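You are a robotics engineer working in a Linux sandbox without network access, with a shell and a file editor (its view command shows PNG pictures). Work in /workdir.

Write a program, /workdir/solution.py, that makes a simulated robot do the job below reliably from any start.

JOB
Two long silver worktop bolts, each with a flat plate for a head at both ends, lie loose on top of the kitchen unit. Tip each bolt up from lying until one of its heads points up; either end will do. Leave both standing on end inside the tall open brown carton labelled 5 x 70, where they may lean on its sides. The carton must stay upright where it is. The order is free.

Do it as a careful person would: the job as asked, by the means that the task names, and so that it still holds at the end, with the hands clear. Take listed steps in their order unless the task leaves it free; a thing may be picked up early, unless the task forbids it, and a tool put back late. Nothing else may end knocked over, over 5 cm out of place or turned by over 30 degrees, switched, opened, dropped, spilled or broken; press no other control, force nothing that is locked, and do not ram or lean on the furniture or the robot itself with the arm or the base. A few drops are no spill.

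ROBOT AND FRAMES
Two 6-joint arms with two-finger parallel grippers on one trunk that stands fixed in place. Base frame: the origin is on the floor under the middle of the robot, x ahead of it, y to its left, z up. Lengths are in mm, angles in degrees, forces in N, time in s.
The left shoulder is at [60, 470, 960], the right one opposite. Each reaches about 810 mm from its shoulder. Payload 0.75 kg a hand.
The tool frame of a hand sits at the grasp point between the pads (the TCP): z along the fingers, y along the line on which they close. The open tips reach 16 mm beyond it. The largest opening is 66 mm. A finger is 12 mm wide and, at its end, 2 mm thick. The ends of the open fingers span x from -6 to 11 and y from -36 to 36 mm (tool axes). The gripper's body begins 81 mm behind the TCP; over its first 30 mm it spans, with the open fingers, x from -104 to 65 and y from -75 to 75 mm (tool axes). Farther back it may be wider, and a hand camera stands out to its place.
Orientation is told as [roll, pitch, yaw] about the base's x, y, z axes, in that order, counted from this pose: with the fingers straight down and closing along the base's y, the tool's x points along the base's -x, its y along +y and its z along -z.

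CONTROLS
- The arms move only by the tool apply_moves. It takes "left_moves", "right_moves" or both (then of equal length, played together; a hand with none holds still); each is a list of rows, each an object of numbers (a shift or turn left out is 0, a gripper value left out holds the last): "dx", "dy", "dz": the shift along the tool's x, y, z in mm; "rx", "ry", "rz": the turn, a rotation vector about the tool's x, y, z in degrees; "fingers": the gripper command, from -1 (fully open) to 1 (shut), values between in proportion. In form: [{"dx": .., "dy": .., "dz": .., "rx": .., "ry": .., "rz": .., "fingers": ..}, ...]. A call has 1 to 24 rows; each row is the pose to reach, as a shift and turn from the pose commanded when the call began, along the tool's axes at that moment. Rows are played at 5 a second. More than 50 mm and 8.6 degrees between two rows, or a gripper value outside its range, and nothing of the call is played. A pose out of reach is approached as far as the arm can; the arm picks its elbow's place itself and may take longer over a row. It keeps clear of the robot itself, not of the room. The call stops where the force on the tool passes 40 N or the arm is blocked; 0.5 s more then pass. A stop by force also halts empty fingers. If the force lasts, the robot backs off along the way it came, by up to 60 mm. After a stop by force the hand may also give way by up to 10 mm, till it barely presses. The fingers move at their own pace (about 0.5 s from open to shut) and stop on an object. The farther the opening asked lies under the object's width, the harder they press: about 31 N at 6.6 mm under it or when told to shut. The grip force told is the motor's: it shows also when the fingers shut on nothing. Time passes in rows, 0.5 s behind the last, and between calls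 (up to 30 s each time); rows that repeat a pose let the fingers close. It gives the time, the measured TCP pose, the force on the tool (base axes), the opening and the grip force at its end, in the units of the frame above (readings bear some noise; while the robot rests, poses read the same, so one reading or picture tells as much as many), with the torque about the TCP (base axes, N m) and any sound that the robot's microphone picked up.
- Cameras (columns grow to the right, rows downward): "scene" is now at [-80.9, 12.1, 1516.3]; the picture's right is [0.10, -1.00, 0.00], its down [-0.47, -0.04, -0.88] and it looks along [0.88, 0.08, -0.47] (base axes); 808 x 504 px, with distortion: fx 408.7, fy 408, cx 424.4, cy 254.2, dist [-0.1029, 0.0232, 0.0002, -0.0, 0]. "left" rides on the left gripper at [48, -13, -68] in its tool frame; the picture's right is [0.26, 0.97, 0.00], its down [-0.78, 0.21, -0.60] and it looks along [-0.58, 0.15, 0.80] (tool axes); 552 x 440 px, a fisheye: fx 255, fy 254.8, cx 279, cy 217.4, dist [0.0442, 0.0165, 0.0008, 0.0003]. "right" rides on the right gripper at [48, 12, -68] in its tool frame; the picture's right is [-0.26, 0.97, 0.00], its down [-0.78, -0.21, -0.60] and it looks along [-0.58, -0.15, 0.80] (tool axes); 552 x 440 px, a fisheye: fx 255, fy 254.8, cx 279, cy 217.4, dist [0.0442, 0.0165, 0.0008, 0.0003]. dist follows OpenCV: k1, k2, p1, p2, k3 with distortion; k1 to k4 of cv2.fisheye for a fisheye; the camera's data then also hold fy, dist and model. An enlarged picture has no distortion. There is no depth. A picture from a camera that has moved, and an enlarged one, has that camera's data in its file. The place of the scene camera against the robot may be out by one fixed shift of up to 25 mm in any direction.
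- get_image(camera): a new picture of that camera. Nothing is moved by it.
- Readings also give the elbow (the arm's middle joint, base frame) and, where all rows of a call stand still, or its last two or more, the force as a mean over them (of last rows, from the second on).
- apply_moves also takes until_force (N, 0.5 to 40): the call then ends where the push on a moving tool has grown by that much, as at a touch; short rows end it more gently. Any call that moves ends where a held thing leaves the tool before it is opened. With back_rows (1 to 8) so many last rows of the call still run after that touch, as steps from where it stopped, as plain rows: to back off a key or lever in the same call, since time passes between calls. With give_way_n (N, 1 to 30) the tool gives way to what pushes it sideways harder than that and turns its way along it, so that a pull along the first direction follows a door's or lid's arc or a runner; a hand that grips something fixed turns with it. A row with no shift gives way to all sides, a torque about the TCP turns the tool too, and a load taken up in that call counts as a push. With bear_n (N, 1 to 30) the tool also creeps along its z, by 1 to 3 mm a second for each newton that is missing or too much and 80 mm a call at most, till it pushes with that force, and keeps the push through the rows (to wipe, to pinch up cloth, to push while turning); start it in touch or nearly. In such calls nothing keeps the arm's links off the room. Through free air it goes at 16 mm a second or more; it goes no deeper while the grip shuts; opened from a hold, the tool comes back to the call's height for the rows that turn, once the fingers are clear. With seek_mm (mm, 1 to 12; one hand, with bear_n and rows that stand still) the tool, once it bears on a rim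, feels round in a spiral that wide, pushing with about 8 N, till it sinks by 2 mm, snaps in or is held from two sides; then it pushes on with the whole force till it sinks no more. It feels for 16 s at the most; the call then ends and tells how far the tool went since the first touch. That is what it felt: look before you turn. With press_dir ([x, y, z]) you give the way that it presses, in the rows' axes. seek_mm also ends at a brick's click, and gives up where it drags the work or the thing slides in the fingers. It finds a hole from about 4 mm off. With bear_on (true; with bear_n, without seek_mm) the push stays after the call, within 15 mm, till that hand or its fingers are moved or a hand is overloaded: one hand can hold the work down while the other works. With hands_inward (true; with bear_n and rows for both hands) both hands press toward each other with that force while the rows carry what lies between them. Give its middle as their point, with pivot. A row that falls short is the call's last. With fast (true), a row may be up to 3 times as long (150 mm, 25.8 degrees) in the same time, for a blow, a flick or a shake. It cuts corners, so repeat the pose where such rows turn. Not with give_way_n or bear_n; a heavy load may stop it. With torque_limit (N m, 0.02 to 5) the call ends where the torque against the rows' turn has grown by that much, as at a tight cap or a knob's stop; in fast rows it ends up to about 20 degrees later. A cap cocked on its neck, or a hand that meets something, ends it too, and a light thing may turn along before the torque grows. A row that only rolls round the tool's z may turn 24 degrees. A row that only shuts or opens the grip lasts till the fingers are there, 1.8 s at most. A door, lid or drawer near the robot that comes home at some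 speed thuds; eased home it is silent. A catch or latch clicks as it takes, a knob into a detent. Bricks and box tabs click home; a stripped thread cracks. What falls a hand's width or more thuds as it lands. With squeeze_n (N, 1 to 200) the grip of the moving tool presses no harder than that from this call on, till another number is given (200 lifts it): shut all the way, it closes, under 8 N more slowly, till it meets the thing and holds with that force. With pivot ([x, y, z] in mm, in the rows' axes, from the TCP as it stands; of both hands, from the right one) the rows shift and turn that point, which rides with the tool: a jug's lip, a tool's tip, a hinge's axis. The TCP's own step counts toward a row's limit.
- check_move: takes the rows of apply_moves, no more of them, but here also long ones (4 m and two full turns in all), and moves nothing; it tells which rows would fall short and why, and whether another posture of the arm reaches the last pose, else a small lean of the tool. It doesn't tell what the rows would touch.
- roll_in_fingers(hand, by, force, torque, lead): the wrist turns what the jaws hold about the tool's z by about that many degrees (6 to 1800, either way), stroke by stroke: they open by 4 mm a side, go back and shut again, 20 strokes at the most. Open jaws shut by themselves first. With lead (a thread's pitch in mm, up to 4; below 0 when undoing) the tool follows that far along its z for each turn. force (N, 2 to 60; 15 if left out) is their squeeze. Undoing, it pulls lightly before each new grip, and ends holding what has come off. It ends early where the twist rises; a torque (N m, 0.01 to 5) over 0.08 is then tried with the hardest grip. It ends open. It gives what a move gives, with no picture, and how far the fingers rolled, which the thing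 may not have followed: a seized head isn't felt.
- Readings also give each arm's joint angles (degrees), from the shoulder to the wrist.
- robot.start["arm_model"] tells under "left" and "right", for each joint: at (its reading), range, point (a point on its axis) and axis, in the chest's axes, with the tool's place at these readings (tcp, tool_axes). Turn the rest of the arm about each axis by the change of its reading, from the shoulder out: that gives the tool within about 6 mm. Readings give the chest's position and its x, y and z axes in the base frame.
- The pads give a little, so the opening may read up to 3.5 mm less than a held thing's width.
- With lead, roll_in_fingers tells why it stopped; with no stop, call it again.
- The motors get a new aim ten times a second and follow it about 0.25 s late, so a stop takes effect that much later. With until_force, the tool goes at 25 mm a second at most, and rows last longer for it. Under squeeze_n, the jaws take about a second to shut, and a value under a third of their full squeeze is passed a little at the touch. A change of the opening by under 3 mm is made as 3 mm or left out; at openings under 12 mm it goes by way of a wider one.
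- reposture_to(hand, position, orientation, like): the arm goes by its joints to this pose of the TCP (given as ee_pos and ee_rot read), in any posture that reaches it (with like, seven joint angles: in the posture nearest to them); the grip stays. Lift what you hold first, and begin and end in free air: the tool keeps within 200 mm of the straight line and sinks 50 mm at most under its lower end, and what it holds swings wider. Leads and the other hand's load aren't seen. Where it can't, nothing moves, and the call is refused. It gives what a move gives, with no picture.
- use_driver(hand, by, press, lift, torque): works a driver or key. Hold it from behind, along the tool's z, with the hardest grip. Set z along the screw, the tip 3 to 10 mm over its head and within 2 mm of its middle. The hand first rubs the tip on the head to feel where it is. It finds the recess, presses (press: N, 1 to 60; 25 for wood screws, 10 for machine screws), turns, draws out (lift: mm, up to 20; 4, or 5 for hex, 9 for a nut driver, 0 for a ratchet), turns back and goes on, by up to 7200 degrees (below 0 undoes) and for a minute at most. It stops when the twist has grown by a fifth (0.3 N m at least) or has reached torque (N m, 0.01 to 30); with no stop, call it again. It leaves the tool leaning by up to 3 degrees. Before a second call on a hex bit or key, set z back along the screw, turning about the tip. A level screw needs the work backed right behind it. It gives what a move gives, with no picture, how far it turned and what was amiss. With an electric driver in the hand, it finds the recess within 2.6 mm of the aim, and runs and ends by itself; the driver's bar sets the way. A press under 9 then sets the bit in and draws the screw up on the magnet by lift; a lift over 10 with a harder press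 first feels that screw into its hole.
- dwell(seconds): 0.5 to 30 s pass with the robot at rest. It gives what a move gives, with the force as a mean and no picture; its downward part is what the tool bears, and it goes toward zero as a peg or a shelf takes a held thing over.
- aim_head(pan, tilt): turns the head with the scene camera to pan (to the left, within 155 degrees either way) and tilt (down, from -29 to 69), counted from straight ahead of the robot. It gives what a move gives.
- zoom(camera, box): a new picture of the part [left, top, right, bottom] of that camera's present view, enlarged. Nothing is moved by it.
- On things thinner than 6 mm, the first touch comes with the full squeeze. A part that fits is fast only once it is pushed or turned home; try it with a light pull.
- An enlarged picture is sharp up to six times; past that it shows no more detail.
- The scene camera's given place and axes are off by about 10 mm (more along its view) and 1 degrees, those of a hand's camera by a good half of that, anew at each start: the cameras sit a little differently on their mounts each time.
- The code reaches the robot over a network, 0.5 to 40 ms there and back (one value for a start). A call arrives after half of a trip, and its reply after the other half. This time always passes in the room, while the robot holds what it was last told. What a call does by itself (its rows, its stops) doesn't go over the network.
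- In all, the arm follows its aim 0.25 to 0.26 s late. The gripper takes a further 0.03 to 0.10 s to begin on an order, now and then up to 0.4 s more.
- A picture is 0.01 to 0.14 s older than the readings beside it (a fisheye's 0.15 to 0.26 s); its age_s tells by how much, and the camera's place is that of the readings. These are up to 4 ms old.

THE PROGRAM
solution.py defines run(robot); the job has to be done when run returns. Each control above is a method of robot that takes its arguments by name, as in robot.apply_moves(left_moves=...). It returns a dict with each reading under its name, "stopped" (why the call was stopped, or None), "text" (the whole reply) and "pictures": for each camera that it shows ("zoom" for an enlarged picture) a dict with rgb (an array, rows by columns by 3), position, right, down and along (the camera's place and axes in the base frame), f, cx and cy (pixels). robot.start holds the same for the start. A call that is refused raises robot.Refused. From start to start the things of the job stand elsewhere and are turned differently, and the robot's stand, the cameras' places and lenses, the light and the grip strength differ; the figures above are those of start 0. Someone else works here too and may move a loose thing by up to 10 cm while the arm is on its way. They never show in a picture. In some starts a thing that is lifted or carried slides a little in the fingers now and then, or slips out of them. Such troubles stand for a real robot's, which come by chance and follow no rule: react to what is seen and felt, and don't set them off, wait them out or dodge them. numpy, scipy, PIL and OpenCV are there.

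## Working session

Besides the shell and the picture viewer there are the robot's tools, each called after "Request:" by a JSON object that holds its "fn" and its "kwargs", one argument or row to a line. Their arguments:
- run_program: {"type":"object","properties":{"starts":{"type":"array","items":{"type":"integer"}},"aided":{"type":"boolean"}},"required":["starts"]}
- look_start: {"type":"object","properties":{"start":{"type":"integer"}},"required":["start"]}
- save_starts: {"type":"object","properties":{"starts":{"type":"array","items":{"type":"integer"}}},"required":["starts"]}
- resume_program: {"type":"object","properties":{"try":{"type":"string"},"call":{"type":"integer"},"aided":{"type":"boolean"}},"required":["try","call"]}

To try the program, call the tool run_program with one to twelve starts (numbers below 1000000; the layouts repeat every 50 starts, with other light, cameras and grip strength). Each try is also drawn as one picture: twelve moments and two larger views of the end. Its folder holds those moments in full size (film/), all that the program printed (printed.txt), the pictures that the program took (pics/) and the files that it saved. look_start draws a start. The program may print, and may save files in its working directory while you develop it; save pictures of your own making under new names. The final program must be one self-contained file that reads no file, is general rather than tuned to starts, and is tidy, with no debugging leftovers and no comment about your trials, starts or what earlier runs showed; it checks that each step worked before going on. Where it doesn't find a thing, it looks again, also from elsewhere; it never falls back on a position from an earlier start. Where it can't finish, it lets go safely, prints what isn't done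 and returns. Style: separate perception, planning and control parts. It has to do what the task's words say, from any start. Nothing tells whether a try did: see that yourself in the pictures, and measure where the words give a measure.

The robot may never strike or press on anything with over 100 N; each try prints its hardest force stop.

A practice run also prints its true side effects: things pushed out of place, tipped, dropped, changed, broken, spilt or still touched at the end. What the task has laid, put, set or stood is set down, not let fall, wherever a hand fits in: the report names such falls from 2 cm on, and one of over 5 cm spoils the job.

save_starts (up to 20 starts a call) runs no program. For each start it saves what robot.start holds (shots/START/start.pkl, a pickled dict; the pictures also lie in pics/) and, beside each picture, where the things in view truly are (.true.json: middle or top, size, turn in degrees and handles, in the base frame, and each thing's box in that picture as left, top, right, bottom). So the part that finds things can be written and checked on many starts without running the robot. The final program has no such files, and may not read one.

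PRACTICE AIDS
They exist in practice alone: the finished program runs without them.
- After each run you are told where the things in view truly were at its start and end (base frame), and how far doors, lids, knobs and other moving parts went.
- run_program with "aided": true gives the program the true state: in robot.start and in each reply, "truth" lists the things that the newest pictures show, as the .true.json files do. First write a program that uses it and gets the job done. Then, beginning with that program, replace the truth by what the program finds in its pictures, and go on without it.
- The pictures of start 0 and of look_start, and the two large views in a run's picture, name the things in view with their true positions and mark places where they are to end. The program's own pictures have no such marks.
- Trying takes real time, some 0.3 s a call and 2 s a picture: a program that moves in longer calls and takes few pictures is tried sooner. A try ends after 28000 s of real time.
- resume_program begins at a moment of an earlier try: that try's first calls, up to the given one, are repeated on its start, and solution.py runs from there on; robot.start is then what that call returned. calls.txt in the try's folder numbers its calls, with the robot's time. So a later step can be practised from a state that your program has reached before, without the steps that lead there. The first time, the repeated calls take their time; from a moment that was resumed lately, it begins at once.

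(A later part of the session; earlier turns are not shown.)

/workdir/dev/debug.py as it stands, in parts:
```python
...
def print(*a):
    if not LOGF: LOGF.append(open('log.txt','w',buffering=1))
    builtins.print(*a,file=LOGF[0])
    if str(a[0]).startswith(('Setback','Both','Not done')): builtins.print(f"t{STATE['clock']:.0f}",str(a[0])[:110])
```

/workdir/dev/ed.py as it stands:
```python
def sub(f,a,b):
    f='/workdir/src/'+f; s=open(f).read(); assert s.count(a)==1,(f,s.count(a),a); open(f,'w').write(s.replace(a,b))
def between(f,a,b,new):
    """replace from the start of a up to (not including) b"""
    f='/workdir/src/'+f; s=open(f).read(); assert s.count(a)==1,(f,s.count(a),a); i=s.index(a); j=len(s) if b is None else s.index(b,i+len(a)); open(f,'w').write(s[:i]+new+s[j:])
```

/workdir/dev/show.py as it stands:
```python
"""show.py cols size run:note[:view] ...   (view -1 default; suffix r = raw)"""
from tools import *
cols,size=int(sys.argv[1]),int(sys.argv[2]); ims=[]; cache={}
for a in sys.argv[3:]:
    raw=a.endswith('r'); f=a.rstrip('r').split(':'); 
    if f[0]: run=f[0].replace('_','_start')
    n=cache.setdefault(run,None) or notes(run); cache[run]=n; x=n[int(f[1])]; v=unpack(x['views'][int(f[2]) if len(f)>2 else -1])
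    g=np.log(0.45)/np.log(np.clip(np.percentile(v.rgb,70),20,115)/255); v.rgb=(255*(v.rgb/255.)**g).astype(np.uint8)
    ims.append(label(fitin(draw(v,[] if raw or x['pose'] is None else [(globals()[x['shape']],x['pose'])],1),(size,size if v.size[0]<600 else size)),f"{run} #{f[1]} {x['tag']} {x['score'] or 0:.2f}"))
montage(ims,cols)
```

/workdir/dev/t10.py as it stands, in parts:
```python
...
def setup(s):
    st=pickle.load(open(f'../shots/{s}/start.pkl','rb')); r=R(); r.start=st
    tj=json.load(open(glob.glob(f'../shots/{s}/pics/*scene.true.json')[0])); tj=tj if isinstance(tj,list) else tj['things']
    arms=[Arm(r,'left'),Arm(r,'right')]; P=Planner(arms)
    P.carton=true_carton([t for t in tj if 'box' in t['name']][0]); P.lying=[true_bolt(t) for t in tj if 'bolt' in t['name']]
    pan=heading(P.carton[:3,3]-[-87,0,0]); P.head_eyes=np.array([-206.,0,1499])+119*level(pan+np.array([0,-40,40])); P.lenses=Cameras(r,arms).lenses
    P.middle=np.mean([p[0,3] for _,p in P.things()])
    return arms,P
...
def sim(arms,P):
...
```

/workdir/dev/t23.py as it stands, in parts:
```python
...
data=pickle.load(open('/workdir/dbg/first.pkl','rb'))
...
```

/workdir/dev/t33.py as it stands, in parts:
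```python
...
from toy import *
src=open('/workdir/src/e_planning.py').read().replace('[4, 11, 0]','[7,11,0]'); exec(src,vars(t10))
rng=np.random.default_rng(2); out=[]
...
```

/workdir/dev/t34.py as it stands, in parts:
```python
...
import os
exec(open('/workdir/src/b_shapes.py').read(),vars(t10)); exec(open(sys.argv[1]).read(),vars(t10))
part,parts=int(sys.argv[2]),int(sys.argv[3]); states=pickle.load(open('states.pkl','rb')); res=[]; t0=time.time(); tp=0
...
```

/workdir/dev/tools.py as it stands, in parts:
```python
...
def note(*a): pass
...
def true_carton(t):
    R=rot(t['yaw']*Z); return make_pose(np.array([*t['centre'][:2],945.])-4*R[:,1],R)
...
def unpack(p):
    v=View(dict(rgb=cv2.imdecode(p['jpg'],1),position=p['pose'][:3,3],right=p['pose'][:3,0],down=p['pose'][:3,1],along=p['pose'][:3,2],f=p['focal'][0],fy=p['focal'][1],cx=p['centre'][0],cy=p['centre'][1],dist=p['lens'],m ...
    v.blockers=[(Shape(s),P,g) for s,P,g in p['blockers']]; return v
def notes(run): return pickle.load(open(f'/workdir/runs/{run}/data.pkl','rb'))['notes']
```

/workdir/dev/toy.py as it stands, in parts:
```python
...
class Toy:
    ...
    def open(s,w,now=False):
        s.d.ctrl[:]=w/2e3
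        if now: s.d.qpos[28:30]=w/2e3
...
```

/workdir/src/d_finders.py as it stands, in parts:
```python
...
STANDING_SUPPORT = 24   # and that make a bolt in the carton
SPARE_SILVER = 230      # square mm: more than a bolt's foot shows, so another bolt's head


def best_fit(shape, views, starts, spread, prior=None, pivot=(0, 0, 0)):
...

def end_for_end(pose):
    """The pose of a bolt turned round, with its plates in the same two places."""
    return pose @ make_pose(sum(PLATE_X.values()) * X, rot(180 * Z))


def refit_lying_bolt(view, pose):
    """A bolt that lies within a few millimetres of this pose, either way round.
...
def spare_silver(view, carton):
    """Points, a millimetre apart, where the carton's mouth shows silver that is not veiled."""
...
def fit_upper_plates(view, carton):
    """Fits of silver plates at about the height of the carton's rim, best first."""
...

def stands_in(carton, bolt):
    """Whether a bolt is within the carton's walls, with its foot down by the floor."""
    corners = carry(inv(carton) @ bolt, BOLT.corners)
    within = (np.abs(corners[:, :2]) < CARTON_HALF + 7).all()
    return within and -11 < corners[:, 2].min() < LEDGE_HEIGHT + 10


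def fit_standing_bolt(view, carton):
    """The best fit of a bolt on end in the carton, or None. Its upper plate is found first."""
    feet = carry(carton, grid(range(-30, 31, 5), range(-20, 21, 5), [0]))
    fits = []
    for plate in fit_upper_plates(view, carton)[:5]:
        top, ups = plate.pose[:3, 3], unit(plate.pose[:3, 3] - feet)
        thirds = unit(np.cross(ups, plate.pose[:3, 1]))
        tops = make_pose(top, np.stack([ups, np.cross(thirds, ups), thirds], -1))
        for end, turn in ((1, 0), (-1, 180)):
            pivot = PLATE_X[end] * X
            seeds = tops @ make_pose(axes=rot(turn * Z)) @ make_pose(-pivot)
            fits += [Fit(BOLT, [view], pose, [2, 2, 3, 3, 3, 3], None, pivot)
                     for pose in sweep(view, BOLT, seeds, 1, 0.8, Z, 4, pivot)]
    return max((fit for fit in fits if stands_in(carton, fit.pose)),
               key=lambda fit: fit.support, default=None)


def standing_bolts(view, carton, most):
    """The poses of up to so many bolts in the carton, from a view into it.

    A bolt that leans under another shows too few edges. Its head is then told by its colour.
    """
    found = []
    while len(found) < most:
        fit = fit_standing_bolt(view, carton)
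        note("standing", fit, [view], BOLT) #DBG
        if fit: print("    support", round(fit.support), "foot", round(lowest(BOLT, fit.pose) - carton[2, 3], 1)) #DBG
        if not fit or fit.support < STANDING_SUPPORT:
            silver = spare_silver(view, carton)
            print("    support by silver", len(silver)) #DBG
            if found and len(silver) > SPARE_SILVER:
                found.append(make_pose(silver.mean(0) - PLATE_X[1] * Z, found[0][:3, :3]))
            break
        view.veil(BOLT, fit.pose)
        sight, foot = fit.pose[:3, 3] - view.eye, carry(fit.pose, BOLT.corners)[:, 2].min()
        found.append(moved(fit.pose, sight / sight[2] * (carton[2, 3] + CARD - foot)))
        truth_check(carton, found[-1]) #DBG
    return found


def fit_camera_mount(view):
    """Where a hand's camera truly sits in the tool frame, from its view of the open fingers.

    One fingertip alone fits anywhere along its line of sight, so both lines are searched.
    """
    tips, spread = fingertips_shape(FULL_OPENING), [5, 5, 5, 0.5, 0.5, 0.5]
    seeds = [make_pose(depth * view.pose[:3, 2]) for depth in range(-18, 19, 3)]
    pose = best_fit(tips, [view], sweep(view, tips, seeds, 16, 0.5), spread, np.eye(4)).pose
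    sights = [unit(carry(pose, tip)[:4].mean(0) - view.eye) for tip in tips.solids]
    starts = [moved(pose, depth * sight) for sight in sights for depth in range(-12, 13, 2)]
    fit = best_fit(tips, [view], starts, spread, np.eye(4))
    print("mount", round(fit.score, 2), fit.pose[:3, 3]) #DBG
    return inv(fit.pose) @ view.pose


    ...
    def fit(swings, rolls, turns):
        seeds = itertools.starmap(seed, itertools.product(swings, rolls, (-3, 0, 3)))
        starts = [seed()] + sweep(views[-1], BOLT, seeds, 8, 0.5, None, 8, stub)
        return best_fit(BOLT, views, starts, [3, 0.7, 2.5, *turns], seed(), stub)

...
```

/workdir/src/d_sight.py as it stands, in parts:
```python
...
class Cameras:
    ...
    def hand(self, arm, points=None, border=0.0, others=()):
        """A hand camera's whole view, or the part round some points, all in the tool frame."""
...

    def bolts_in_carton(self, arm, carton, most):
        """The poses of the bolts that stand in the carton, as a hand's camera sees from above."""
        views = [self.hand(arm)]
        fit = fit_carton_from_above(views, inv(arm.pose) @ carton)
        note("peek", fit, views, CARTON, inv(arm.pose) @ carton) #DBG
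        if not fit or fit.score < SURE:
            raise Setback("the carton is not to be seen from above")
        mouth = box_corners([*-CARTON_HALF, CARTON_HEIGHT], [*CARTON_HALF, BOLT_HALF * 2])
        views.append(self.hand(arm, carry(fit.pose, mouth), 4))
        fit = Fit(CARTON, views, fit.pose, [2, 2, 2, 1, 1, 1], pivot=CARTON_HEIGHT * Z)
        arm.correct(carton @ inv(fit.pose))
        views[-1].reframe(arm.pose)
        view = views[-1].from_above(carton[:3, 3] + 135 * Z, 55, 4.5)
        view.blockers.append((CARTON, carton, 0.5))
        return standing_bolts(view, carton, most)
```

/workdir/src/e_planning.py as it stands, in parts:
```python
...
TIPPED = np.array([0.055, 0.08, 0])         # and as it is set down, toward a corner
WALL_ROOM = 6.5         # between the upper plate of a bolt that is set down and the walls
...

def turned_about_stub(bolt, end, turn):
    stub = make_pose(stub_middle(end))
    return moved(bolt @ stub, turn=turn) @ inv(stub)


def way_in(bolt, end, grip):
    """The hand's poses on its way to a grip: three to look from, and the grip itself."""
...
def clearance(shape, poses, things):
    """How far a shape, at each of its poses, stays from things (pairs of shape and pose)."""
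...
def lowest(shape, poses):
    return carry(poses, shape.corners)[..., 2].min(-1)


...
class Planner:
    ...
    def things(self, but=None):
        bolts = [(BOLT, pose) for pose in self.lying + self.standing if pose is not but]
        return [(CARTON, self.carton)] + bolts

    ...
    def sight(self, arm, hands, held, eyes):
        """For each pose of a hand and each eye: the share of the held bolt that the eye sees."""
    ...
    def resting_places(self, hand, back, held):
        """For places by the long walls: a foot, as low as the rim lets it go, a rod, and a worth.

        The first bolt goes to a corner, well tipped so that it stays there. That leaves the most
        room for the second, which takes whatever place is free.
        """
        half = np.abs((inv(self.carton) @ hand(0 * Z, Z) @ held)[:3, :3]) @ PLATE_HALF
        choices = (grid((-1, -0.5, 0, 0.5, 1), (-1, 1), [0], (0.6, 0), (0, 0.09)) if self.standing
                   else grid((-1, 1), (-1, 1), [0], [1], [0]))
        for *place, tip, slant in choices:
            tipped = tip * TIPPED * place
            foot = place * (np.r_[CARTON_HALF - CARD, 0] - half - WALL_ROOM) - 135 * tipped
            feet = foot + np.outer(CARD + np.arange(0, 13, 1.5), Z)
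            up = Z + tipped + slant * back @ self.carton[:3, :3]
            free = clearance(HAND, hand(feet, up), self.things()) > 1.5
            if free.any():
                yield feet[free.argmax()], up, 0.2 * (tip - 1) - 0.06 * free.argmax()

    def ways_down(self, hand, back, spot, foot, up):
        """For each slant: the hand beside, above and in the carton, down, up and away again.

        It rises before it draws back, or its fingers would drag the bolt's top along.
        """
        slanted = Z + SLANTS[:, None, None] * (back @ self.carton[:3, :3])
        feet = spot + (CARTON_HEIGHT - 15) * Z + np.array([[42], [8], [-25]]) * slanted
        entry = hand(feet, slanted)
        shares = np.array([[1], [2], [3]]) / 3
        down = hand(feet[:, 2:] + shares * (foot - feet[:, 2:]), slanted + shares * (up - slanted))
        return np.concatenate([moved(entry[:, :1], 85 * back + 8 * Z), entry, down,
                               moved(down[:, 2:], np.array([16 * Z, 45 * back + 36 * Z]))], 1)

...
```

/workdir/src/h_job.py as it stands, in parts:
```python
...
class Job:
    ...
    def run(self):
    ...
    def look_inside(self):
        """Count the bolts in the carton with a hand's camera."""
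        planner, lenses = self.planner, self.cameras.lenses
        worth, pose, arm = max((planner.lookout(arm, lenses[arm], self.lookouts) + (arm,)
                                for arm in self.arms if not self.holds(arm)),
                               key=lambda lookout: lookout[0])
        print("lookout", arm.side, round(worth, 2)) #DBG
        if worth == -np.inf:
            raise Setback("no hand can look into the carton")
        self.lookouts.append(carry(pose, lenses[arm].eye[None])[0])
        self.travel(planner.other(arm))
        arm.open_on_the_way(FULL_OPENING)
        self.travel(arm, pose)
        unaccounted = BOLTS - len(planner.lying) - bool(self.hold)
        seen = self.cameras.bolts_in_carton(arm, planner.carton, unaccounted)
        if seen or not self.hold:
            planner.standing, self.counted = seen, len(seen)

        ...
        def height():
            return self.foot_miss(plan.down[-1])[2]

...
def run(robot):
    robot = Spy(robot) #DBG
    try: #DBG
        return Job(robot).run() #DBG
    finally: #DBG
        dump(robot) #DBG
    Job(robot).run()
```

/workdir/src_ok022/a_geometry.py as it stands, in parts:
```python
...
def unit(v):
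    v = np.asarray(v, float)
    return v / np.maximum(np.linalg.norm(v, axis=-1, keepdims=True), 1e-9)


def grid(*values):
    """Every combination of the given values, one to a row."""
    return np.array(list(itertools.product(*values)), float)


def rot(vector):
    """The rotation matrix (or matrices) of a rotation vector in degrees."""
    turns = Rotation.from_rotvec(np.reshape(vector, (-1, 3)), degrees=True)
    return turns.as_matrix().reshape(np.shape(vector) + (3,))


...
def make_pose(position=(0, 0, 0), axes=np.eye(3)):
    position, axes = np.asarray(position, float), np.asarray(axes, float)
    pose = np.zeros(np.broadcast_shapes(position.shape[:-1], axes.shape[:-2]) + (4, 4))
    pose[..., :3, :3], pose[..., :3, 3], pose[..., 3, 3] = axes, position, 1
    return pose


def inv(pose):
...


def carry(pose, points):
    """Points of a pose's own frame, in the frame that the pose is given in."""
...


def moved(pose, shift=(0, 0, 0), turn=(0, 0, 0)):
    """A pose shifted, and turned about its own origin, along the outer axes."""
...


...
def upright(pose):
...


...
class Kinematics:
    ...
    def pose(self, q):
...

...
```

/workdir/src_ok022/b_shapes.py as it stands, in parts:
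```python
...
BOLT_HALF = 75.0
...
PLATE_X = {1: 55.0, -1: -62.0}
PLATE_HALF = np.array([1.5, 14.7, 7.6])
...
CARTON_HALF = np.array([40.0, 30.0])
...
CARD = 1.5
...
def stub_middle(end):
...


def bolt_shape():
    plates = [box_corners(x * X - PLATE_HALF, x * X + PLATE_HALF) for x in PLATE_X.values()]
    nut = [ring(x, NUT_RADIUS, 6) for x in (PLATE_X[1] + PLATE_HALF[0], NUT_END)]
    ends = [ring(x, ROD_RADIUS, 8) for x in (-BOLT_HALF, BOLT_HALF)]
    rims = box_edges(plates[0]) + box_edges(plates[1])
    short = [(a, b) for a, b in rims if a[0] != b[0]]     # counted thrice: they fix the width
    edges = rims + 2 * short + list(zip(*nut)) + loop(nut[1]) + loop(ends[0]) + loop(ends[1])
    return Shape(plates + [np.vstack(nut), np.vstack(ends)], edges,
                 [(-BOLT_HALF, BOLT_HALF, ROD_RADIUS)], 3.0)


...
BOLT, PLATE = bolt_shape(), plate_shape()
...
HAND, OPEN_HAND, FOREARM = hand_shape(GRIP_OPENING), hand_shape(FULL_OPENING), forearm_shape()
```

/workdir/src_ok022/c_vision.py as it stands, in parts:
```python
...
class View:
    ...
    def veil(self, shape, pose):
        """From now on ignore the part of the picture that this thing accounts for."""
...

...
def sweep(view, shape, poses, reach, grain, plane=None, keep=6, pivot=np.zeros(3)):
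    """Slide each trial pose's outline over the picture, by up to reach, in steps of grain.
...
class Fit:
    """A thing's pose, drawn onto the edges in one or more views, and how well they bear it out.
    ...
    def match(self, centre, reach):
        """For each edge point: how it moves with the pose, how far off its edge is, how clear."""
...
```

View /workdir/dbg/m.png

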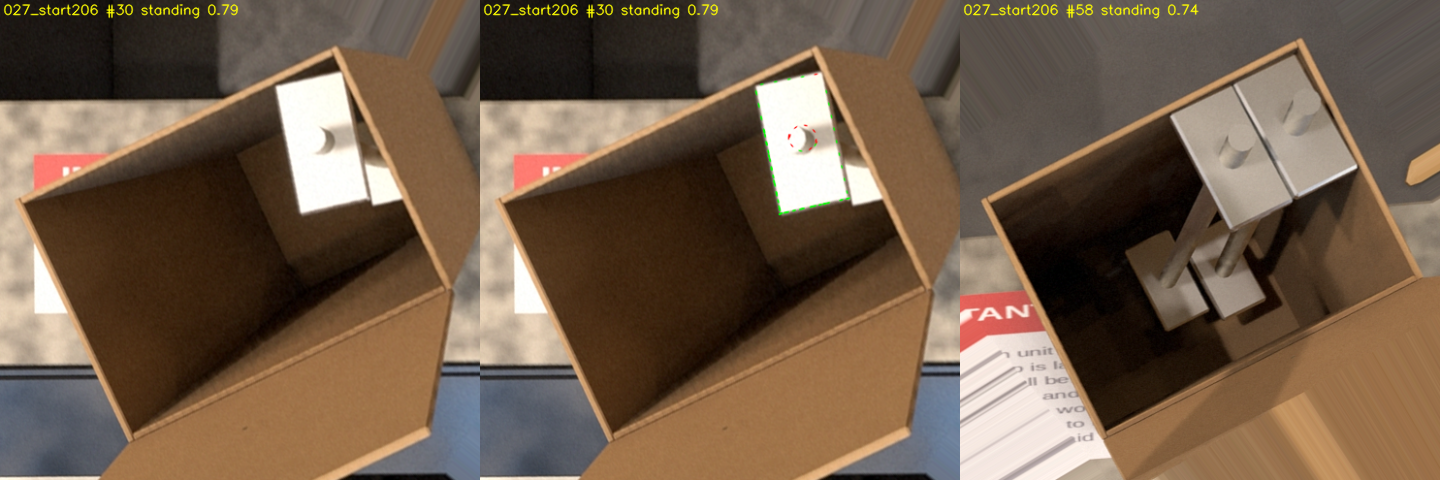

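```bash
cd /workdir/dev; cp -r ../src ../src_ok027; cat > /tmp/e3.py <<'EOF'
from ed import *
between('d_finders.py','def fit_standing_bolt','def standing_bolts','''def fit_standing_bolt(view, carton, known):
    """The best fit of a bolt on end in the carton, or None. Its upper plate is found first.

    Its foot may be hidden, so it is taken to be one of the known feet unless it shows elsewhere.
    """
    def worth(fit):
        return fit.support - 0.8 * min([25, *(np.linalg.norm(foot_of(fit.pose) - foot)
                                              for foot in known)])

    feet = np.vstack([*known, carry(carton, grid(range(-30, 31, 5), range(-20, 21, 5), [0]))])
    fits = []
    for plate in fit_upper_plates(view, carton)[:5]:
        top, ups = plate.pose[:3, 3], unit(plate.pose[:3, 3] - feet)
        thirds = unit(np.cross(ups, plate.pose[:3, 1]))
        tops = make_pose(top, np.stack([ups, np.cross(thirds, ups), thirds], -1))
        for end, turn in ((1, 0), (-1, 180)):
            pivot = PLATE_X[end] * X
            seeds = tops @ make_pose(axes=rot(turn * Z)) @ make_pose(-pivot)
            starts = [*seeds[:len(known)], *sweep(view, BOLT, seeds, 1, 0.8, Z, 4, pivot)]
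            fits += [Fit(BOLT, [view], pose, [2, 2, 3, 3, 3, 3], None, pivot) for pose in starts]
    return max((fit for fit in fits if stands_in(carton, fit.pose)), key=worth, default=None)


''')
sub('d_finders.py','def standing_bolts(view, carton, most):','def standing_bolts(view, carton, most, known):')
sub('d_finders.py','fit = fit_standing_bolt(view, carton)','fit = fit_standing_bolt(view, carton, [foot_of(pose) for pose in known])')
sub('d_finders.py','''def stands_in(''','''def foot_of(bolt):
    return bolt[:3, 3] - BOLT_HALF * np.sign(bolt[2, 0]) * bolt[:3, 0]


def stands_in(''')
sub('d_sight.py','def bolts_in_carton(self, arm, carton, most):','def bolts_in_carton(self, arm, carton, most, known):')
sub('d_sight.py','return standing_bolts(view, carton, most)','return standing_bolts(view, carton, most, known)')
sub('h_job.py','planner.carton, unaccounted)','planner.carton, unaccounted, planner.standing)')
EOF
PYTHONPATH=. python /tmp/e3.py
cat > t56.py <<'EOF'
"""standing fits with the planned feet as priors, against truth"""
from tools import *
import re,os,io,contextlib
def truth_check(*a): pass
import tools; tools.truth_check=truth_check
for d in sorted(glob.glob('/workdir/runs/'+sys.argv[2]))[int(sys.argv[1])::2]:
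    if not os.path.exists(d+'/data.pkl'): continue
    N=notes(os.path.basename(d)); L=open(d+'/log.txt').read().splitlines(); carton=None; known=[]; out=[]; plan=None; last=''
    for l in L:
        if l.startswith('placing'): plan=np.array(re.findall(r'-?\d+\.?\d*',l.split('foot')[1].split('up')[0]),float)
        if l.startswith('lookout') and plan is not None and 'foot miss' in last:
            known=known[:1]+[make_pose(carry(carton,(plan*[1,1,0]+np.r_[np.random.normal(0,2,2),76.5])[None])[0],rot(-90*Y))]; plan=None
        last=l
        m=re.match(r'#(\d+) ',l)
        if not m: continue
        k=int(m.group(1)); x=N[k]
        if x['tag'] in('carton','carton again') and x['pose'] is not None and x['score']>.62: carton=upright(x['pose'])
        if x['tag']=='standing' and N[k-1]['tag']=='peek':
            th=x['truth']; C=true_carton([t for t in th if 'box' in t['name']][0]); bs=[t['centre'] for t in th if 'bolt' in t['name']]
            def err(p): 
                q=(C@inv(carton)@p)[:3,3]; return round(min(np.linalg.norm((q-b)[:2]) for b in bs))
            res=[]
            for kn in ([],known):
                v=unpack(x['views'][0])
                with contextlib.redirect_stdout(io.StringIO()): f=standing_bolts(v,carton,max(1,len(known)),kn)
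                res.append([err(p) for p in f])
            out.append(f'#{k} {res[0]}->{res[1]}'); 
            if f: known=f
    print(os.path.basename(d),*out,flush=True)
EOF
time (python t56.py 0 '02[2-7]_start*' > /tmp/o0.txt 2>&1 &  python t56.py 1 '02[2-7]_start*' > /tmp/o1.txt 2>&1; wait); cat /tmp/o0.txt /tmp/o1.txt | sort
```

```text
022_start29 #34 [1]->[1] #76 [1, 1]->[1, 1]
022_start53 #36 [2]->[2] #70 [0, 1]->[0, 1]
022_start60 #39 [1]->[1] #75 [8, 0]->[0, 8]
022_start62 #29 [8]->[8] #68 [1, 5]->[1, 5]
022_start63 #37 [4]->[4] #65 [0, 4]->[0, 4]
022_start64 #29 [4]->[4] #57 [1, 1]->[1, 1]
022_start65 #29 [1]->[1] #57 [0, 5]->[0, 0]
022_start66 #34 [1]->[1] #67 [2, 2]->[2, 2]
022_start67 #61 [5]->[5] #96 [1, 1]->[1, 1]
022_start69 #29 [2]->[2] #57 [5, 5]->[5, 5]
022_start70 #29 [0]->[0] #57 [7, 2]->[2, 7]
022_start71 #43 [3]->[3] #73 [6, 6]->[6, 5]
023_start100 #41 []->[] #59 []->[] #75 []->[] #90 []->[] #128 [1]->[1] #141 [1]->[1] #153 [1]->[1] #164 [1]->[1]
023_start101 #29 [1]->[1] #77 [4, 3]->[4, 3]
023_start102 #34 [2]->[2] #74 [2, 6]->[2, 6]
023_start103 #29 [5]->[1] #65 [1, 2]->[1, 2]
023_start104 #36 [5]->[5] #66 [4, 4]->[4, 4]
023_start105 #29 [9]->[0] #81 [9, 7]->[1, 1]
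023_start106 #84 [4]->[4] #112 [2, 7]->[2, 7]
023_start107 #36 [2]->[2] #85 [8, 7]->[8, 7]
023_start108 #36 [0]->[0] #64 [2, 2]->[2, 2]
023_start109 #29 [4]->[4] #57 [5, 5]->[5, 5]
023_start110 #37 [0]->[0] #71 [0, 8]->[0, 8]
023_start111 #29 [2]->[2] #68 [1, 1]->[1, 1]
024_start100 #45 [1]->[1] #84 [1, 1]->[1, 1]
024_start106 #44 [0]->[0] #83 [2, 2]->[2, 2]
024_start107 #51 []->[] #53 [0]->[0] #81 [2, 10]->[2, 10]
024_start112 #34 [1]->[1]
024_start113 #29 [0]->[0] #57 [1, 1]->[1, 1]
024_start114 #29 [2]->[2] #73 [0, 5]->[0, 0]
024_start115 #31 [7]->[4] #59 [1, 8]->[1, 1]
024_start116 #29 [1]->[1] #69 [2, 7]->[2, 3]
024_start117 #29 [1]->[1] #68 [1, 1]->[1, 1]
024_start118 #34 [1]->[1] #100 [17, 1]->[1, 0]
024_start119 #29 [2]->[2] #57 [3, 4]->[3, 4]
024_start120 #29 [0]->[0] #57 [0, 1]->[0, 1]
025_start112 #44 [1]->[1] #78 [3, 4]->[3, 3]
025_start118 #41 [1]->[1] #77 [8, 1]->[1, 1]
025_start121 #48 [4]->[4] #93 [7, 0]->[0, 1]
025_start122 #42 [3]->[3] #97 [1, 1]->[1, 1]
025_start123 #29 [1]->[1] #57 [1, 6]->[1, 6]
025_start124 #52 [0]->[0] #91 [1, 1]->[1, 1]
025_start125 #37 [1]->[1] #57 []->[] #71 [3]->[3] #85 [16]->[1]
025_start126 #36 [0]->[0] #72 [1, 0]->[0, 1]
025_start127 #39 [4]->[4] #67 [1, 5]->[1, 5]
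025_start128 #33 [1]->[1] #76 [1, 0]->[1, 0]
025_start129 #34 [1]->[1] #67 [4, 5]->[4, 5]
025_start150 #34 [0]->[0] #73 [1, 11]->[1, 1]
026_start153 #36 [1]->[1]
026_start158 #34 [2]->[2] #62 [2, 3]->[3, 2]
026_start159
026_start161 #35 [1]->[1] #69 [0, 1]->[0, 1]
026_start167 #43 [1]->[1] #78 [1, 1]->[1, 1]
026_start168 #34 [12]->[6] #68 [8, 2]->[8, 2]
026_start169 #29 [8]->[8] #62 [2, 1]->[2, 1]
026_start171 #29 [1]->[1] #59 [1, 4]->[1, 4]
026_start172 #29 [0]->[0] #75 [2, 1]->[0, 2]
026_start175 #29 [1]->[1] #62 [2, 3]->[2, 3]
026_start177 #37 [4]->[4] #65 [2, 2]->[2, 2]
026_start179 #36 []->[] #38 [1]->[1] #66 [2, 3]->[2, 2]
027_start153 #30 [0]->[0] #78 [3, 4]->[3, 4]
027_start159 #35 [1]->[1] #63 [1, 2]->[1, 2]
027_start200 #30 [1]->[1] #64 [1, 8]->[1, 1]
027_start201 #40 [1]->[1] #81 [1, 11]->[1, 1]
027_start202 #30 [2]->[2] #58 [3, 5]->[5, 3]
027_start203 #30 [3]->[3] #84 [3, 1]->[3, 1]
027_start204 #37 [5]->[5] #70 [0, 1]->[1, 0]
027_start205 #30 [2]->[2] #58 [2, 5]->[1, 5]
027_start206 #30 [14]->[1] #58 [1, 1]->[1, 1]
027_start207 #32 [1]->[1] #85 [0, 1]->[0, 1]
027_start208 #37 [1]->[1] #65 [2, 7]->[2, 7]
027_start209 #30 [1]->[1] #58 [3, 7]->[3, 2]
real	9m14.613s
user	18m11.820s
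sys	0m2.219s
```

```bash
cd /workdir/dev; python show.py 4 400 022_62:29:0 026_169:29:0 022_67:61:0 023_104:36:0 022_62:28:0 026_169:28:0 026_168:34:0 027_204:37:0; for r in 022_start62 026_start169 022_start67 023_start104 026_start168 027_start204; do echo $r; grep -m1 placing ../runs/$r/log.txt;  grep -m1 -B6 -A3 ' peek ' ../runs/$r/log.txt; done
```

```text
022_start62
placing -0.09 sight 0.87 side 250.0 foot [[-12.4   3.3   1.5]] up [ -7.4 -10.7 134.4]
#26 c74 t100 register 0.81 n156 
#27 c74 t100 stereo 0.57 n104 [ 0.9  0.7 -0.7  0.1  0.1 -0.2]
   vs truth: centre [0.2 0.5 0.8] tilt 84.2 95
   foot miss [3.3 0.6 0.6]
   foot miss [3.3 0.6 0.6]
lookout left -0.96
#28 c81 t119 peek 0.59 n232 [-16.1 -12.2  12.5   1.1   4.9   2.8]
#29 c82 t119 standing 0.71 n135 
    support 63 foot 12.4
   vs truth: centre [-7.4  3.3 -0.2] tilt 79.5 98
026_start169
placing -0.15 sight 0.87 side 250.0 foot [[8.2 0.8 3. ]] up [  7.4 -10.7 134.4]
#27 c76 t104 stereo 0.63 n95 [-0.1 -0.1  2.7  0.   0.  -0.1]
   vs truth: centre [-1.2 -0.4  0.5] tilt 84.5 96
   foot miss [ 2.2 -4.5  2.8]
   foot miss [ 2.2 -4.5  2.8]
   foot miss [ 2.2 -4.5  2.8]
lookout left -0.85
#28 c83 t122 peek 0.61 n232 [-17.7   0.2   8.6  -3.3  -0.3  -0.1]
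#29 c84 t122 standing 0.58 n163 
    support 51 foot 12.5
   vs truth: centre [ 7.7  0.7 -1. ] tilt 76.0 99
022_start67
placing -0.93 sight 0.53 side 190.0 foot [[17.4  2.2  4.5]] up [  7.4 -10.7 134.4]
#57 c175 t225 register 0.74 n68 
#58 c175 t225 register 0.83 n83 
#59 c175 t225 stereo 0.59 n45 [-1.1 -0.8 -0.3 -0.  -0.  -0.1]
   foot miss [ 1.1  0.2 -1.8]
   foot miss [ 1.1  0.2 -1.8]
lookout right -0.7
#60 c181 t238 peek 0.74 n194 [-11.8  10.    0.5  -1.2  -2.3  -0.2]
#61 c182 t238 standing 0.68 n134 
    support 58 foot 2.9
   vs truth: centre [0.6 4.5 0.5] tilt 85.0 95
023_start104
placing -0.08 sight 0.87 side 240.0 foot [[10.2  1.4  3. ]] up [  7.4 -10.7 134.4]
#33 c96 t127 register 0.86 n211 
#34 c96 t127 stereo 0.53 n91 [-0.9 -0.3 -0.3 -0.1  0.  -0. ]
   vs truth: centre [1.  1.1 2.3] tilt 84.4 95
   foot miss [ 2.9 -0.5  0.7]
   foot miss [ 2.9 -0.5  0.7]
lookout right -0.86
#35 c102 t141 peek 0.56 n183 [-14.4   5.7  -6.5   3.8  -2.5  -0.4]
#36 c103 t141 standing 0.67 n140 
    support 59 foot 4.8
   vs truth: centre [ 4.  -3.  -0.2] tilt 79.7 98
026_start168
placing -0.14 sight 0.8 side 110.0 foot [[8.5 4.1 4.5]] up [  7.4 -10.7 134.4]
#32 c83 t110 stereo 0.61 n92 [ 1.3  2.6 -3.1  0.  -0.1 -0.2]
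   vs truth: centre [-0.1 -1.5  0.8] tilt 84.5 94
   foot miss [ 5.4  5.4 -2.4]
   foot miss [ 5.4  5.4 -2.4]
   foot miss [ 5.4  5.4 -2.4]
lookout left -0.93
#33 c89 t123 peek 0.67 n130 [ -6.  -10.8  -5.9  -0.5  -2.1   1.5]
#34 c90 t123 standing 0.65 n111 
    support 45 foot -3.0
   vs truth: centre [-8.6 -8.  -0.9] tilt 76.5 96
027_start204
placing -0.06 sight 0.87 side 250.0 foot [[-9.4  5.   3. ]] up [ -7.4 -10.7 134.4]
#35 c99 t134 stereo 0.66 n87 [ 0.1  0.2  0.3 -0.  -0.   0. ]
   vs truth: centre [ 1.  -0.2  0.7] tilt 84.6 90
   foot miss [ 2.  -0.4 -1. ]
   foot miss [ 2.  -0.4 -1. ]
   foot miss [ 2.  -0.4 -1. ]
lookout right -0.83
#36 c105 t148 peek 0.67 n167 [-11.6  10.4  -4.2   3.   -0.4  -1.1]
#37 c106 t148 standing 0.81 n108 
    support 63 foot -3.2
   vs truth: centre [-4.1 -2.6  0.2] tilt 82.2 90
```

View /workdir/dbg/m.png

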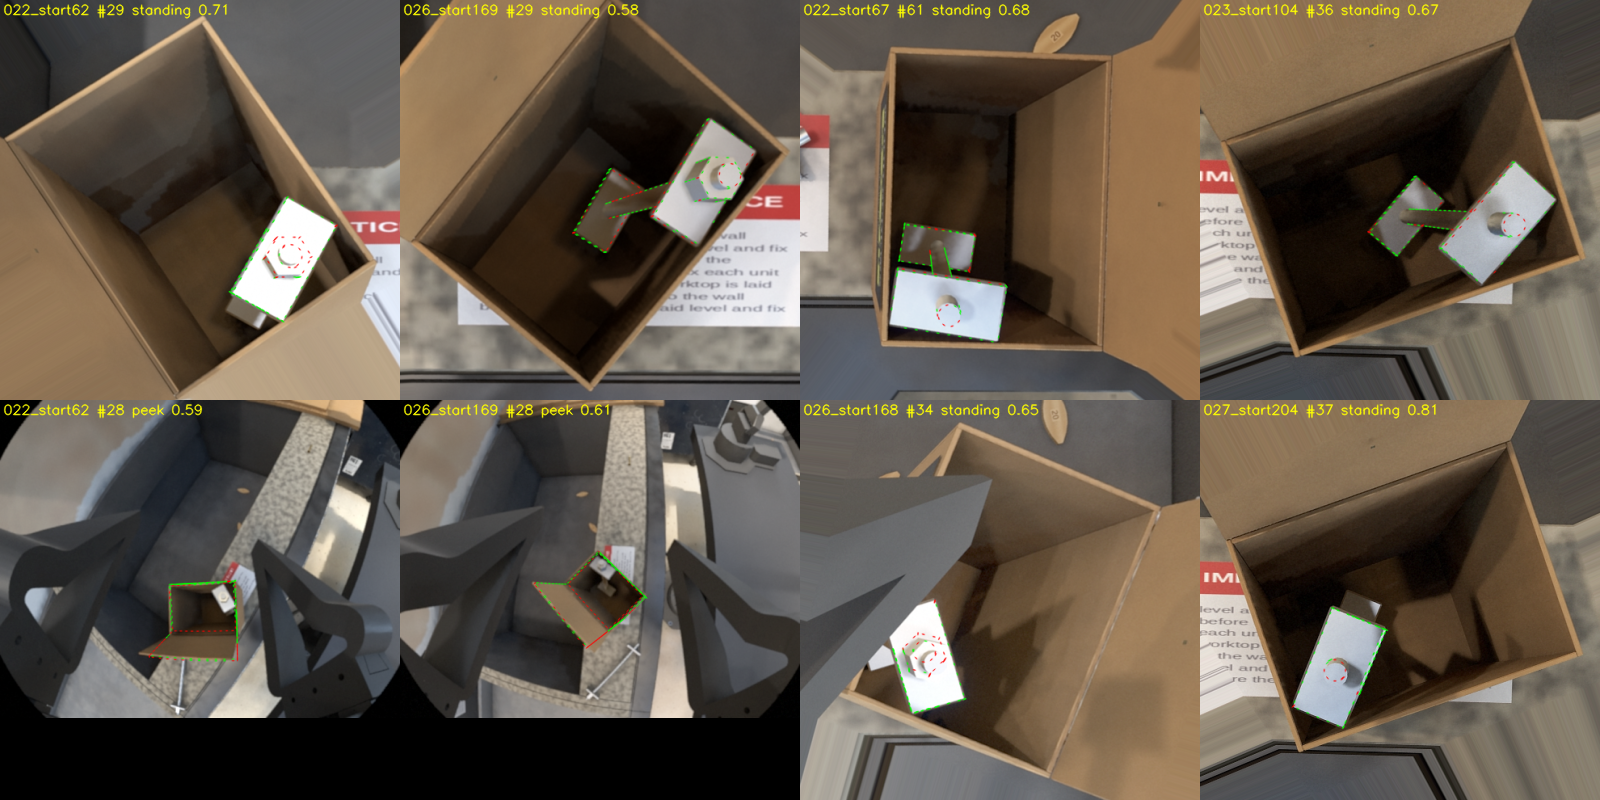

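```bash
cd /workdir/dev; cat > t57.py <<'EOF'
"""first standing bolt: seen foot vs foot from the set-down, against truth"""
from tools import *
import re,os
E=[]
for d in sorted(glob.glob('/workdir/runs/02[2-7]_start*')):
    if not os.path.exists(d+'/data.pkl'): continue
    N=notes(os.path.basename(d)); L=open(d+'/log.txt').read().splitlines(); carton=None; plan=None; last=''; known=None
    nums=lambda s: np.array(re.findall(r'-?\d+\.?\d*',s),float)
    for l in L:
        if l.startswith('placing'): plan=nums(l.split('foot')[1].split('up')[0]); far=False
        if 'farther' in l: far=True
        if l.startswith('lookout') and plan is not None and 'foot miss' in last:
            known=carry(carton,plan[None])[0]+nums(last); known[2]=carton[2,3]+1.5
        last=l
        m=re.match(r'#(\d+) ',l)
        if not m: continue
        k=int(m.group(1)); x=N[k]
        if x['tag'] in('carton','carton again') and x['pose'] is not None and x['score']>.62: carton=upright(x['pose'])
        if x['tag']=='standing' and known is not None and x['pose'] is not None:
            th=x['truth']; C=true_carton([t for t in th if 'box' in t['name']][0]); bs=[t['centre'] for t in th if 'bolt' in t['name']]
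            B=x['pose']; eye=x['views'][0]['pose'][:3,3]; sight=B[:3,3]-eye; B=moved(B,sight/sight[2]*(carton[2,3]+CARD-lowest(BOLT,B)))
            foot=foot_of(B); top=2*B[:3,3]-foot; r=[]
            for w in (0,.5,.75,1):
                c=(top+w*known+(1-w)*foot)/2; q=carry(C@inv(carton),c[None])[0]; r.append(min(np.linalg.norm((q-b)[:2]) for b in bs))
            E.append(r); 
            if max(r)>3: print(os.path.basename(d),np.array(r),'apart',round(np.linalg.norm((foot-known)[:2])),'F'*far)
            break
E=np.array(E); print(len(E),np.sqrt((E**2).mean(0)),np.median(E,0),np.percentile(E,90,axis=0))
EOF
python t57.py
```

```text
022_start29 [0.6 2.1 3.1 4.1] apart 8 
022_start62 [8.1 4.7 3.1 1.5] apart 13 
022_start63 [4.4 1.9 1.  1.4] apart 11 
022_start64 [4.3 1.7 0.5 1. ] apart 11 
022_start67 [4.5 1.7 1.  1.8] apart 12 
023_start103 [5.4 2.4 0.9 0.7] apart 12 
023_start104 [5.  2.3 1.  0.4] apart 11 
023_start105 [8.7 3.9 1.5 1.2] apart 19 
023_start106 [4.4 5.  5.5 6. ] apart 6 
023_start109 [4.4 1.9 0.7 0.5] apart 10 
024_start107 [5.3 2.7 1.5 0.7] apart 11 
024_start115 [7.5 3.6 1.6 0.4] apart 16 
025_start121 [3.5 1.1 0.2 1.4] apart 10 
025_start122 [3.1 1.7 1.  0.7] apart 6 
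025_start127 [4.2 2.5 1.7 0.9] apart 7 
026_start168 [11.7  5.6  2.8  1.7] apart 25 
026_start169 [7.7 3.3 1.5 2. ] apart 18 
026_start177 [3.8 2.5 1.9 1.4] apart 6 
026_start179 [12.8  8.9  7.8  7.4] apart 22 
027_start204 [4.9 1.8 0.3 1.3] apart 12 
027_start206 [13.6  6.5  3.6  3.3] apart 30 
027_start207 [1.1 1.7 2.4 3.2] apart 7 
027_start209 [0.5 2.  2.7 3.5] apart 6 F
71 [3.9 2.2 1.8 1.9] [1.2 1.1 1.  1.2] [5.4 3.3 2.7 2.5]
```

```bash
cd /workdir/dev; cat > /tmp/e4.py <<'EOF'
from ed import *
sub('e_planning.py','''def turned_about_stub(bolt, end, turn):
    stub = make_pose(stub_middle(end))
    return moved(bolt @ stub, turn=turn) @ inv(stub)


''','')
sub('d_finders.py','''def foot_of(bolt):
    return bolt[:3, 3] - BOLT_HALF * np.sign(bolt[2, 0]) * bolt[:3, 0]


''','')
sub('d_finders.py','''def end_for_end(pose):
    """The pose of a bolt turned round, with its plates in the same two places."""
    return pose @ make_pose(sum(PLATE_X.values()) * X, rot(180 * Z))


''','')
sub('b_shapes.py','''def bolt_shape():''','''def foot_of(bolt):
    return bolt[:3, 3] - BOLT_HALF * np.sign(bolt[2, 0]) * bolt[:3, 0]


def end_for_end(bolt):
    """The pose of a bolt turned round, with its plates in the same two places."""
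    return bolt @ make_pose(sum(PLATE_X.values()) * X, rot(180 * Z))


def turned_about_stub(bolt, end, turn):
    stub = make_pose(stub_middle(end))
    return moved(bolt @ stub, turn=turn) @ inv(stub)


def bolt_shape():''')
between('d_finders.py','def standing_bolts','def fit_camera_mount','''def put_on_floor(bolt, eye, carton, known):
    """A standing bolt's pose from one view, put right by the floor and by the known feet.

    A picture from above tells the top's place well, but hardly the foot's or the height.
    """
    sight, sinking = bolt[:3, 3] - eye, carton[2, 3] + CARD - foot_of(bolt)[2]
    bolt = moved(bolt, sight / sight[2] * sinking)
    miss = min((foot - foot_of(bolt) for foot in known), key=np.linalg.norm, default=np.zeros(3))
    turn = np.degrees(np.cross(miss, Z) / BOLT.length) * 0.75 * (np.linalg.norm(miss) < FOOT_DOUBT)
    return turned_about_stub(bolt, np.sign(bolt[2, 0]), turn)


def standing_bolts(view, carton, most, known):
    """The poses of up to so many bolts in the carton, from a view into it and the known feet.

    A bolt that leans under another shows too few edges. Its head is then told by its colour.
    """
    found = []
    while len(found) < most:
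        fit = fit_standing_bolt(view, carton, known)
        note("standing", fit, [view], BOLT) #DBG
        if fit: print("    support", round(fit.support), "foot", round(lowest(BOLT, fit.pose) - carton[2, 3], 1)) #DBG
        if not fit or fit.support < STANDING_SUPPORT:
            silver = spare_silver(view, carton)
            print("    support by silver", len(silver)) #DBG
            if found and len(silver) > SPARE_SILVER:
                found.append(make_pose(silver.mean(0) - PLATE_X[1] * Z, found[0][:3, :3]))
            break
        view.veil(BOLT, fit.pose)
        found.append(put_on_floor(fit.pose, view.eye, carton, known))
        truth_check(carton, found[-1]) #DBG
    return found


''')
sub('d_finders.py','''        return fit.support - 0.8 * min([25, *(np.linalg.norm(foot_of(fit.pose) - foot)
                                              for foot in known)])
''','''        misses = [np.linalg.norm(foot_of(fit.pose) - foot) for foot in known]
        return fit.support - 0.8 * min([FOOT_DOUBT, *misses])
''')
sub('d_finders.py','''so another bolt's head
''','''so another bolt's head
FOOT_DOUBT = 24.0       # how far off a foot may seem to be, down in the carton
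''')
sub('d_sight.py','return standing_bolts(view, carton, most, known)','return standing_bolts(view, carton, most, [foot_of(bolt) for bolt in expected])')
sub('d_sight.py','def bolts_in_carton(self, arm, carton, most, known):','def bolts_in_carton(self, arm, carton, most, expected):')
between('e_planning.py','''        The first bolt goes to a corner''','''    def ways_down''','''        The first bolt goes to a corner, well tipped so that it stays there, and at best with its
        plates across the carton. That leaves the most room for the second, which takes whatever
        place is free.
        """
        half = np.abs((inv(self.carton) @ hand(0 * Z, Z) @ held)[:3, :3]) @ PLATE_HALF
        if self.standing:
            choices, crowding = grid((-1, -0.5, 0, 0.5, 1), (-1, 1), (0.6, 0, -0.4), (0, 0.09)), 0
        else:
            choices, crowding = grid((-1, 1), (-1, 1), [1], [0]), 0.035 * (half[0] - PLATE_HALF[2])
        for x, y, tip, slant in choices:
            place = np.array([x, y, 0])
            tipped = tip * TIPPED * place
            foot = place * (np.r_[CARTON_HALF - CARD, 0] - half - WALL_ROOM) - 135 * tipped
            feet = foot + np.outer(CARD + np.arange(0, 13, 1.5), Z)
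            up = Z + tipped + slant * back @ self.carton[:3, :3]
            free = clearance(HAND, hand(feet, up), self.things()) > 1.5
            if free.any():
                yield feet[free.argmax()], up, 0.2 * (tip - 1) - 0.06 * free.argmax() - crowding

''')
EOF
PYTHONPATH=. python /tmp/e4.py; cd ..; ./build.sh; grep -v '#DBG$' src/*.py | awk -F: '{l=$0; sub(/^[^:]*:/,"",l); if (length(l)>100) print $1": "l}'; cd dev; sed -i 's/f=standing_bolts(v,carton,max(1,len(known)),kn)/f=standing_bolts(v,carton,max(1,len(known)),[foot_of(b) for b in kn])/' t56.py; python t56.py 0 '027_start20[046]'; cat > /tmp/prof.py <<'EOF'
import cProfile,pstats,sys
sys.argv=['x']; sys.path.insert(0,'.')
from t10 import *
arms,P=setup(4)
cProfile.run('print(sim(arms,P))','/tmp/prof'); pstats.Stats('/tmp/prof').sort_stats('cumtime').print_stats(22)
EOF
python /tmp/prof.py | cut -c1-170
```

```text
027_start200 #30 [1]->[3] #64 [1, 8]->[2, 3]
027_start206 #30 [14]->[14] #58 [1, 1]->[5, 2]
mount 0.77 [ 2.4  0.2 -0.4]
mount 0.73 [-1.3  9.8 -2.3]
['r-1 -0.30 (3.0s) lift[  0. -12.] h104>100 out27 r35 lean25 own -0.30 oth -1.34 foot[-14, 5, 2] slant17 room12/500~ side280 sight0.93', 'l+1 -0.55 (20.1s) lift[10.  0.] 
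Thu Dec 31 05:53:07 2026    /tmp/prof

         18109294 function calls (18109254 primitive calls) in 29.570 seconds

   Ordered by: cumulative time
   List reduced from 283 to 22 due to restriction <22>

   ncalls  tottime  percall  cumtime  percall filename:lineno(function)
        1    0.000    0.000   29.570   29.570 {built-in method builtins.exec}
        1    0.000    0.000   29.570   29.570 <string>:1(<module>)
        1    0.001    0.001   29.570   29.570 /workdir/dev/t10.py:20(sim)
       22    0.138    0.006   29.308    1.332 /workdir/src/e_planning.py:179(placing)
        2    0.002    0.001   23.148   11.574 /workdir/src/e_planning.py:121(next_pick)
        9    0.000    0.000   22.982    2.554 /workdir/src/e_planning.py:160(onward_worth)
       11    0.000    0.000   16.553    1.505 /workdir/src/e_planning.py:164(worth_by_other)
    22302    0.436    0.000   14.902    0.001 /workdir/src/e_planning.py:59(clearance)
    10625    0.364    0.000   12.452    0.001 /workdir/src/e_planning.py:227(resting_places)
   106076    7.122    0.000   10.210    0.000 /workdir/src/b_shapes.py:50(distance)
     2351    0.061    0.000    5.702    0.002 /workdir/src/e_planning.py:269(room_ease)
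    37310    0.143    0.000    5.631    0.000 /workdir/src/e_planning.py:189(hand)
    37310    0.654    0.000    4.914    0.000 /workdir/src/e_planning.py:91(hanging_hand)
  1101926    4.072    0.000    4.072    0.000 {method 'reduce' of 'numpy.ufunc' objects}
    10000    0.322    0.000    4.050    0.000 /workdir/src/e_planning.py:249(ways_down)
     2351    0.056    0.000    3.370    0.001 /workdir/src/e_planning.py:210(sight)
   162841    2.949    0.000    3.152    0.000 /workdir/src/a_geometry.py:61(carry)
   606651    0.228    0.000    2.537    0.000 {method 'max' of 'numpy.ndarray' objects}
     7053    1.177    0.000    2.293    0.000 /workdir/src/b_shapes.py:57(hides)
    10014    0.104    0.000    2.007    0.000 /workdir/src/e_planning.py:84(reach_ease)
```

```bash
cd /workdir/dev; cat > t58.py <<'EOF'
from tools import *
N=notes('027_start206'); x=N[30]; carton=upright(N[2]['pose']); v=unpack(x['views'][0])
known=[carry(carton,np.array([[-13.4,5,1.5]]))[0]]
feet = np.vstack([*known, carry(carton, grid(range(-30, 31, 5), range(-20, 21, 5), [0]))])
for plate in fit_upper_plates(v, carton)[:5]:
    top, ups = plate.pose[:3, 3], unit(plate.pose[:3, 3] - feet)
    thirds = unit(np.cross(ups, plate.pose[:3, 1]))
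    tops = make_pose(top, np.stack([ups, np.cross(thirds, ups), thirds], -1))
    for end, turn in ((1, 0), (-1, 180)):
        pivot = PLATE_X[end] * X
        seeds = tops @ make_pose(axes=rot(turn * Z)) @ make_pose(-pivot)
        for p in [*seeds[:len(known)], *sweep(v, BOLT, seeds, 1, 0.8, Z, 4, pivot)]:
            f=Fit(BOLT, [v], p, [2, 2, 3, 3, 3, 3], None, pivot); print(end,carry(inv(carton),foot_of(f.pose)[None])[0],round(f.score,2),f.count,round(f.support),stands_in(carton,f.pose))
EOF
python t58.py; sed -n '/^def stands_in/,/^def put_on/p' ../src/d_finders.py
```

```text
1 [-14.2  -0.7   7.3] 0.57 122 38 True
1 [ 11.7 -10.2  11.5] 0.61 129 46 True
1 [ 3.  -8.   9.1] 0.62 128 47 True
1 [  4.4 -17.7   9.7] 0.57 90 30 True
1 [-14.2  -0.7   7.3] 0.57 122 38 True
-1 [-13.5  -0.1   0.4] 0.68 94 42 True
-1 [ 13.7 -10.    4.8] 0.79 101 58 True
-1 [ 4.6 -7.8  2.2] 0.76 100 53 True
-1 [  6.1 -18.5   3. ] 0.71 65 34 True
-1 [ 11.9 -18.2   4. ] 0.75 76 42 True
1 [-14.3  -0.7   7.4] 0.57 121 38 True
1 [ 11.7 -10.2  11.5] 0.61 129 46 True
1 [ 3.  -8.   9.1] 0.62 127 46 True
1 [-14.3  -0.7   7.4] 0.57 121 38 True
1 [ -0.9 -18.    8.2] 0.54 105 31 True
-1 [-13.6  -0.1   0.5] 0.68 93 42 True
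-1 [ 13.7 -10.1   4.9] 0.79 101 58 True
-1 [ 4.6 -7.8  2.2] 0.76 100 54 True
-1 [  6.2 -18.4   3. ] 0.71 65 34 True
-1 [ 11.9 -18.2   4. ] 0.75 76 42 True
def stands_in(carton, bolt):
    """Whether a bolt is within the carton's walls, with its foot down by the floor."""
    corners = carry(inv(carton) @ bolt, BOLT.corners)
    within = (np.abs(corners[:, :2]) < CARTON_HALF + 7).all()
    return within and -11 < corners[:, 2].min() < LEDGE_HEIGHT + 10


def fit_standing_bolt(view, carton, known):
    """The best fit of a bolt on end in the carton, or None. Its upper plate is found first.

    Its foot may be hidden, so it is taken to be one of the known feet unless it shows elsewhere.
    """
    def worth(fit):
        misses = [np.linalg.norm(foot_of(fit.pose) - foot) for foot in known]
        return fit.support - 0.8 * min([FOOT_DOUBT, *misses])

    feet = np.vstack([*known, carry(carton, grid(range(-30, 31, 5), range(-20, 21, 5), [0]))])
    fits = []
    for plate in fit_upper_plates(view, carton)[:5]:
        top, ups = plate.pose[:3, 3], unit(plate.pose[:3, 3] - feet)
        thirds = unit(np.cross(ups, plate.pose[:3, 1]))
        tops = make_pose(top, np.stack([ups, np.cross(thirds, ups), thirds], -1))
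        for end, turn in ((1, 0), (-1, 180)):
            pivot = PLATE_X[end] * X
            seeds = tops @ make_pose(axes=rot(turn * Z)) @ make_pose(-pivot)
            starts = [*seeds[:len(known)], *sweep(view, BOLT, seeds, 1, 0.8, Z, 4, pivot)]
            fits += [Fit(BOLT, [view], pose, [2, 2, 3, 3, 3, 3], None, pivot) for pose in starts]
    return max((fit for fit in fits if stands_in(carton, fit.pose)), key=worth, default=None)


def put_on_floor(bolt, eye, carton, known):
```

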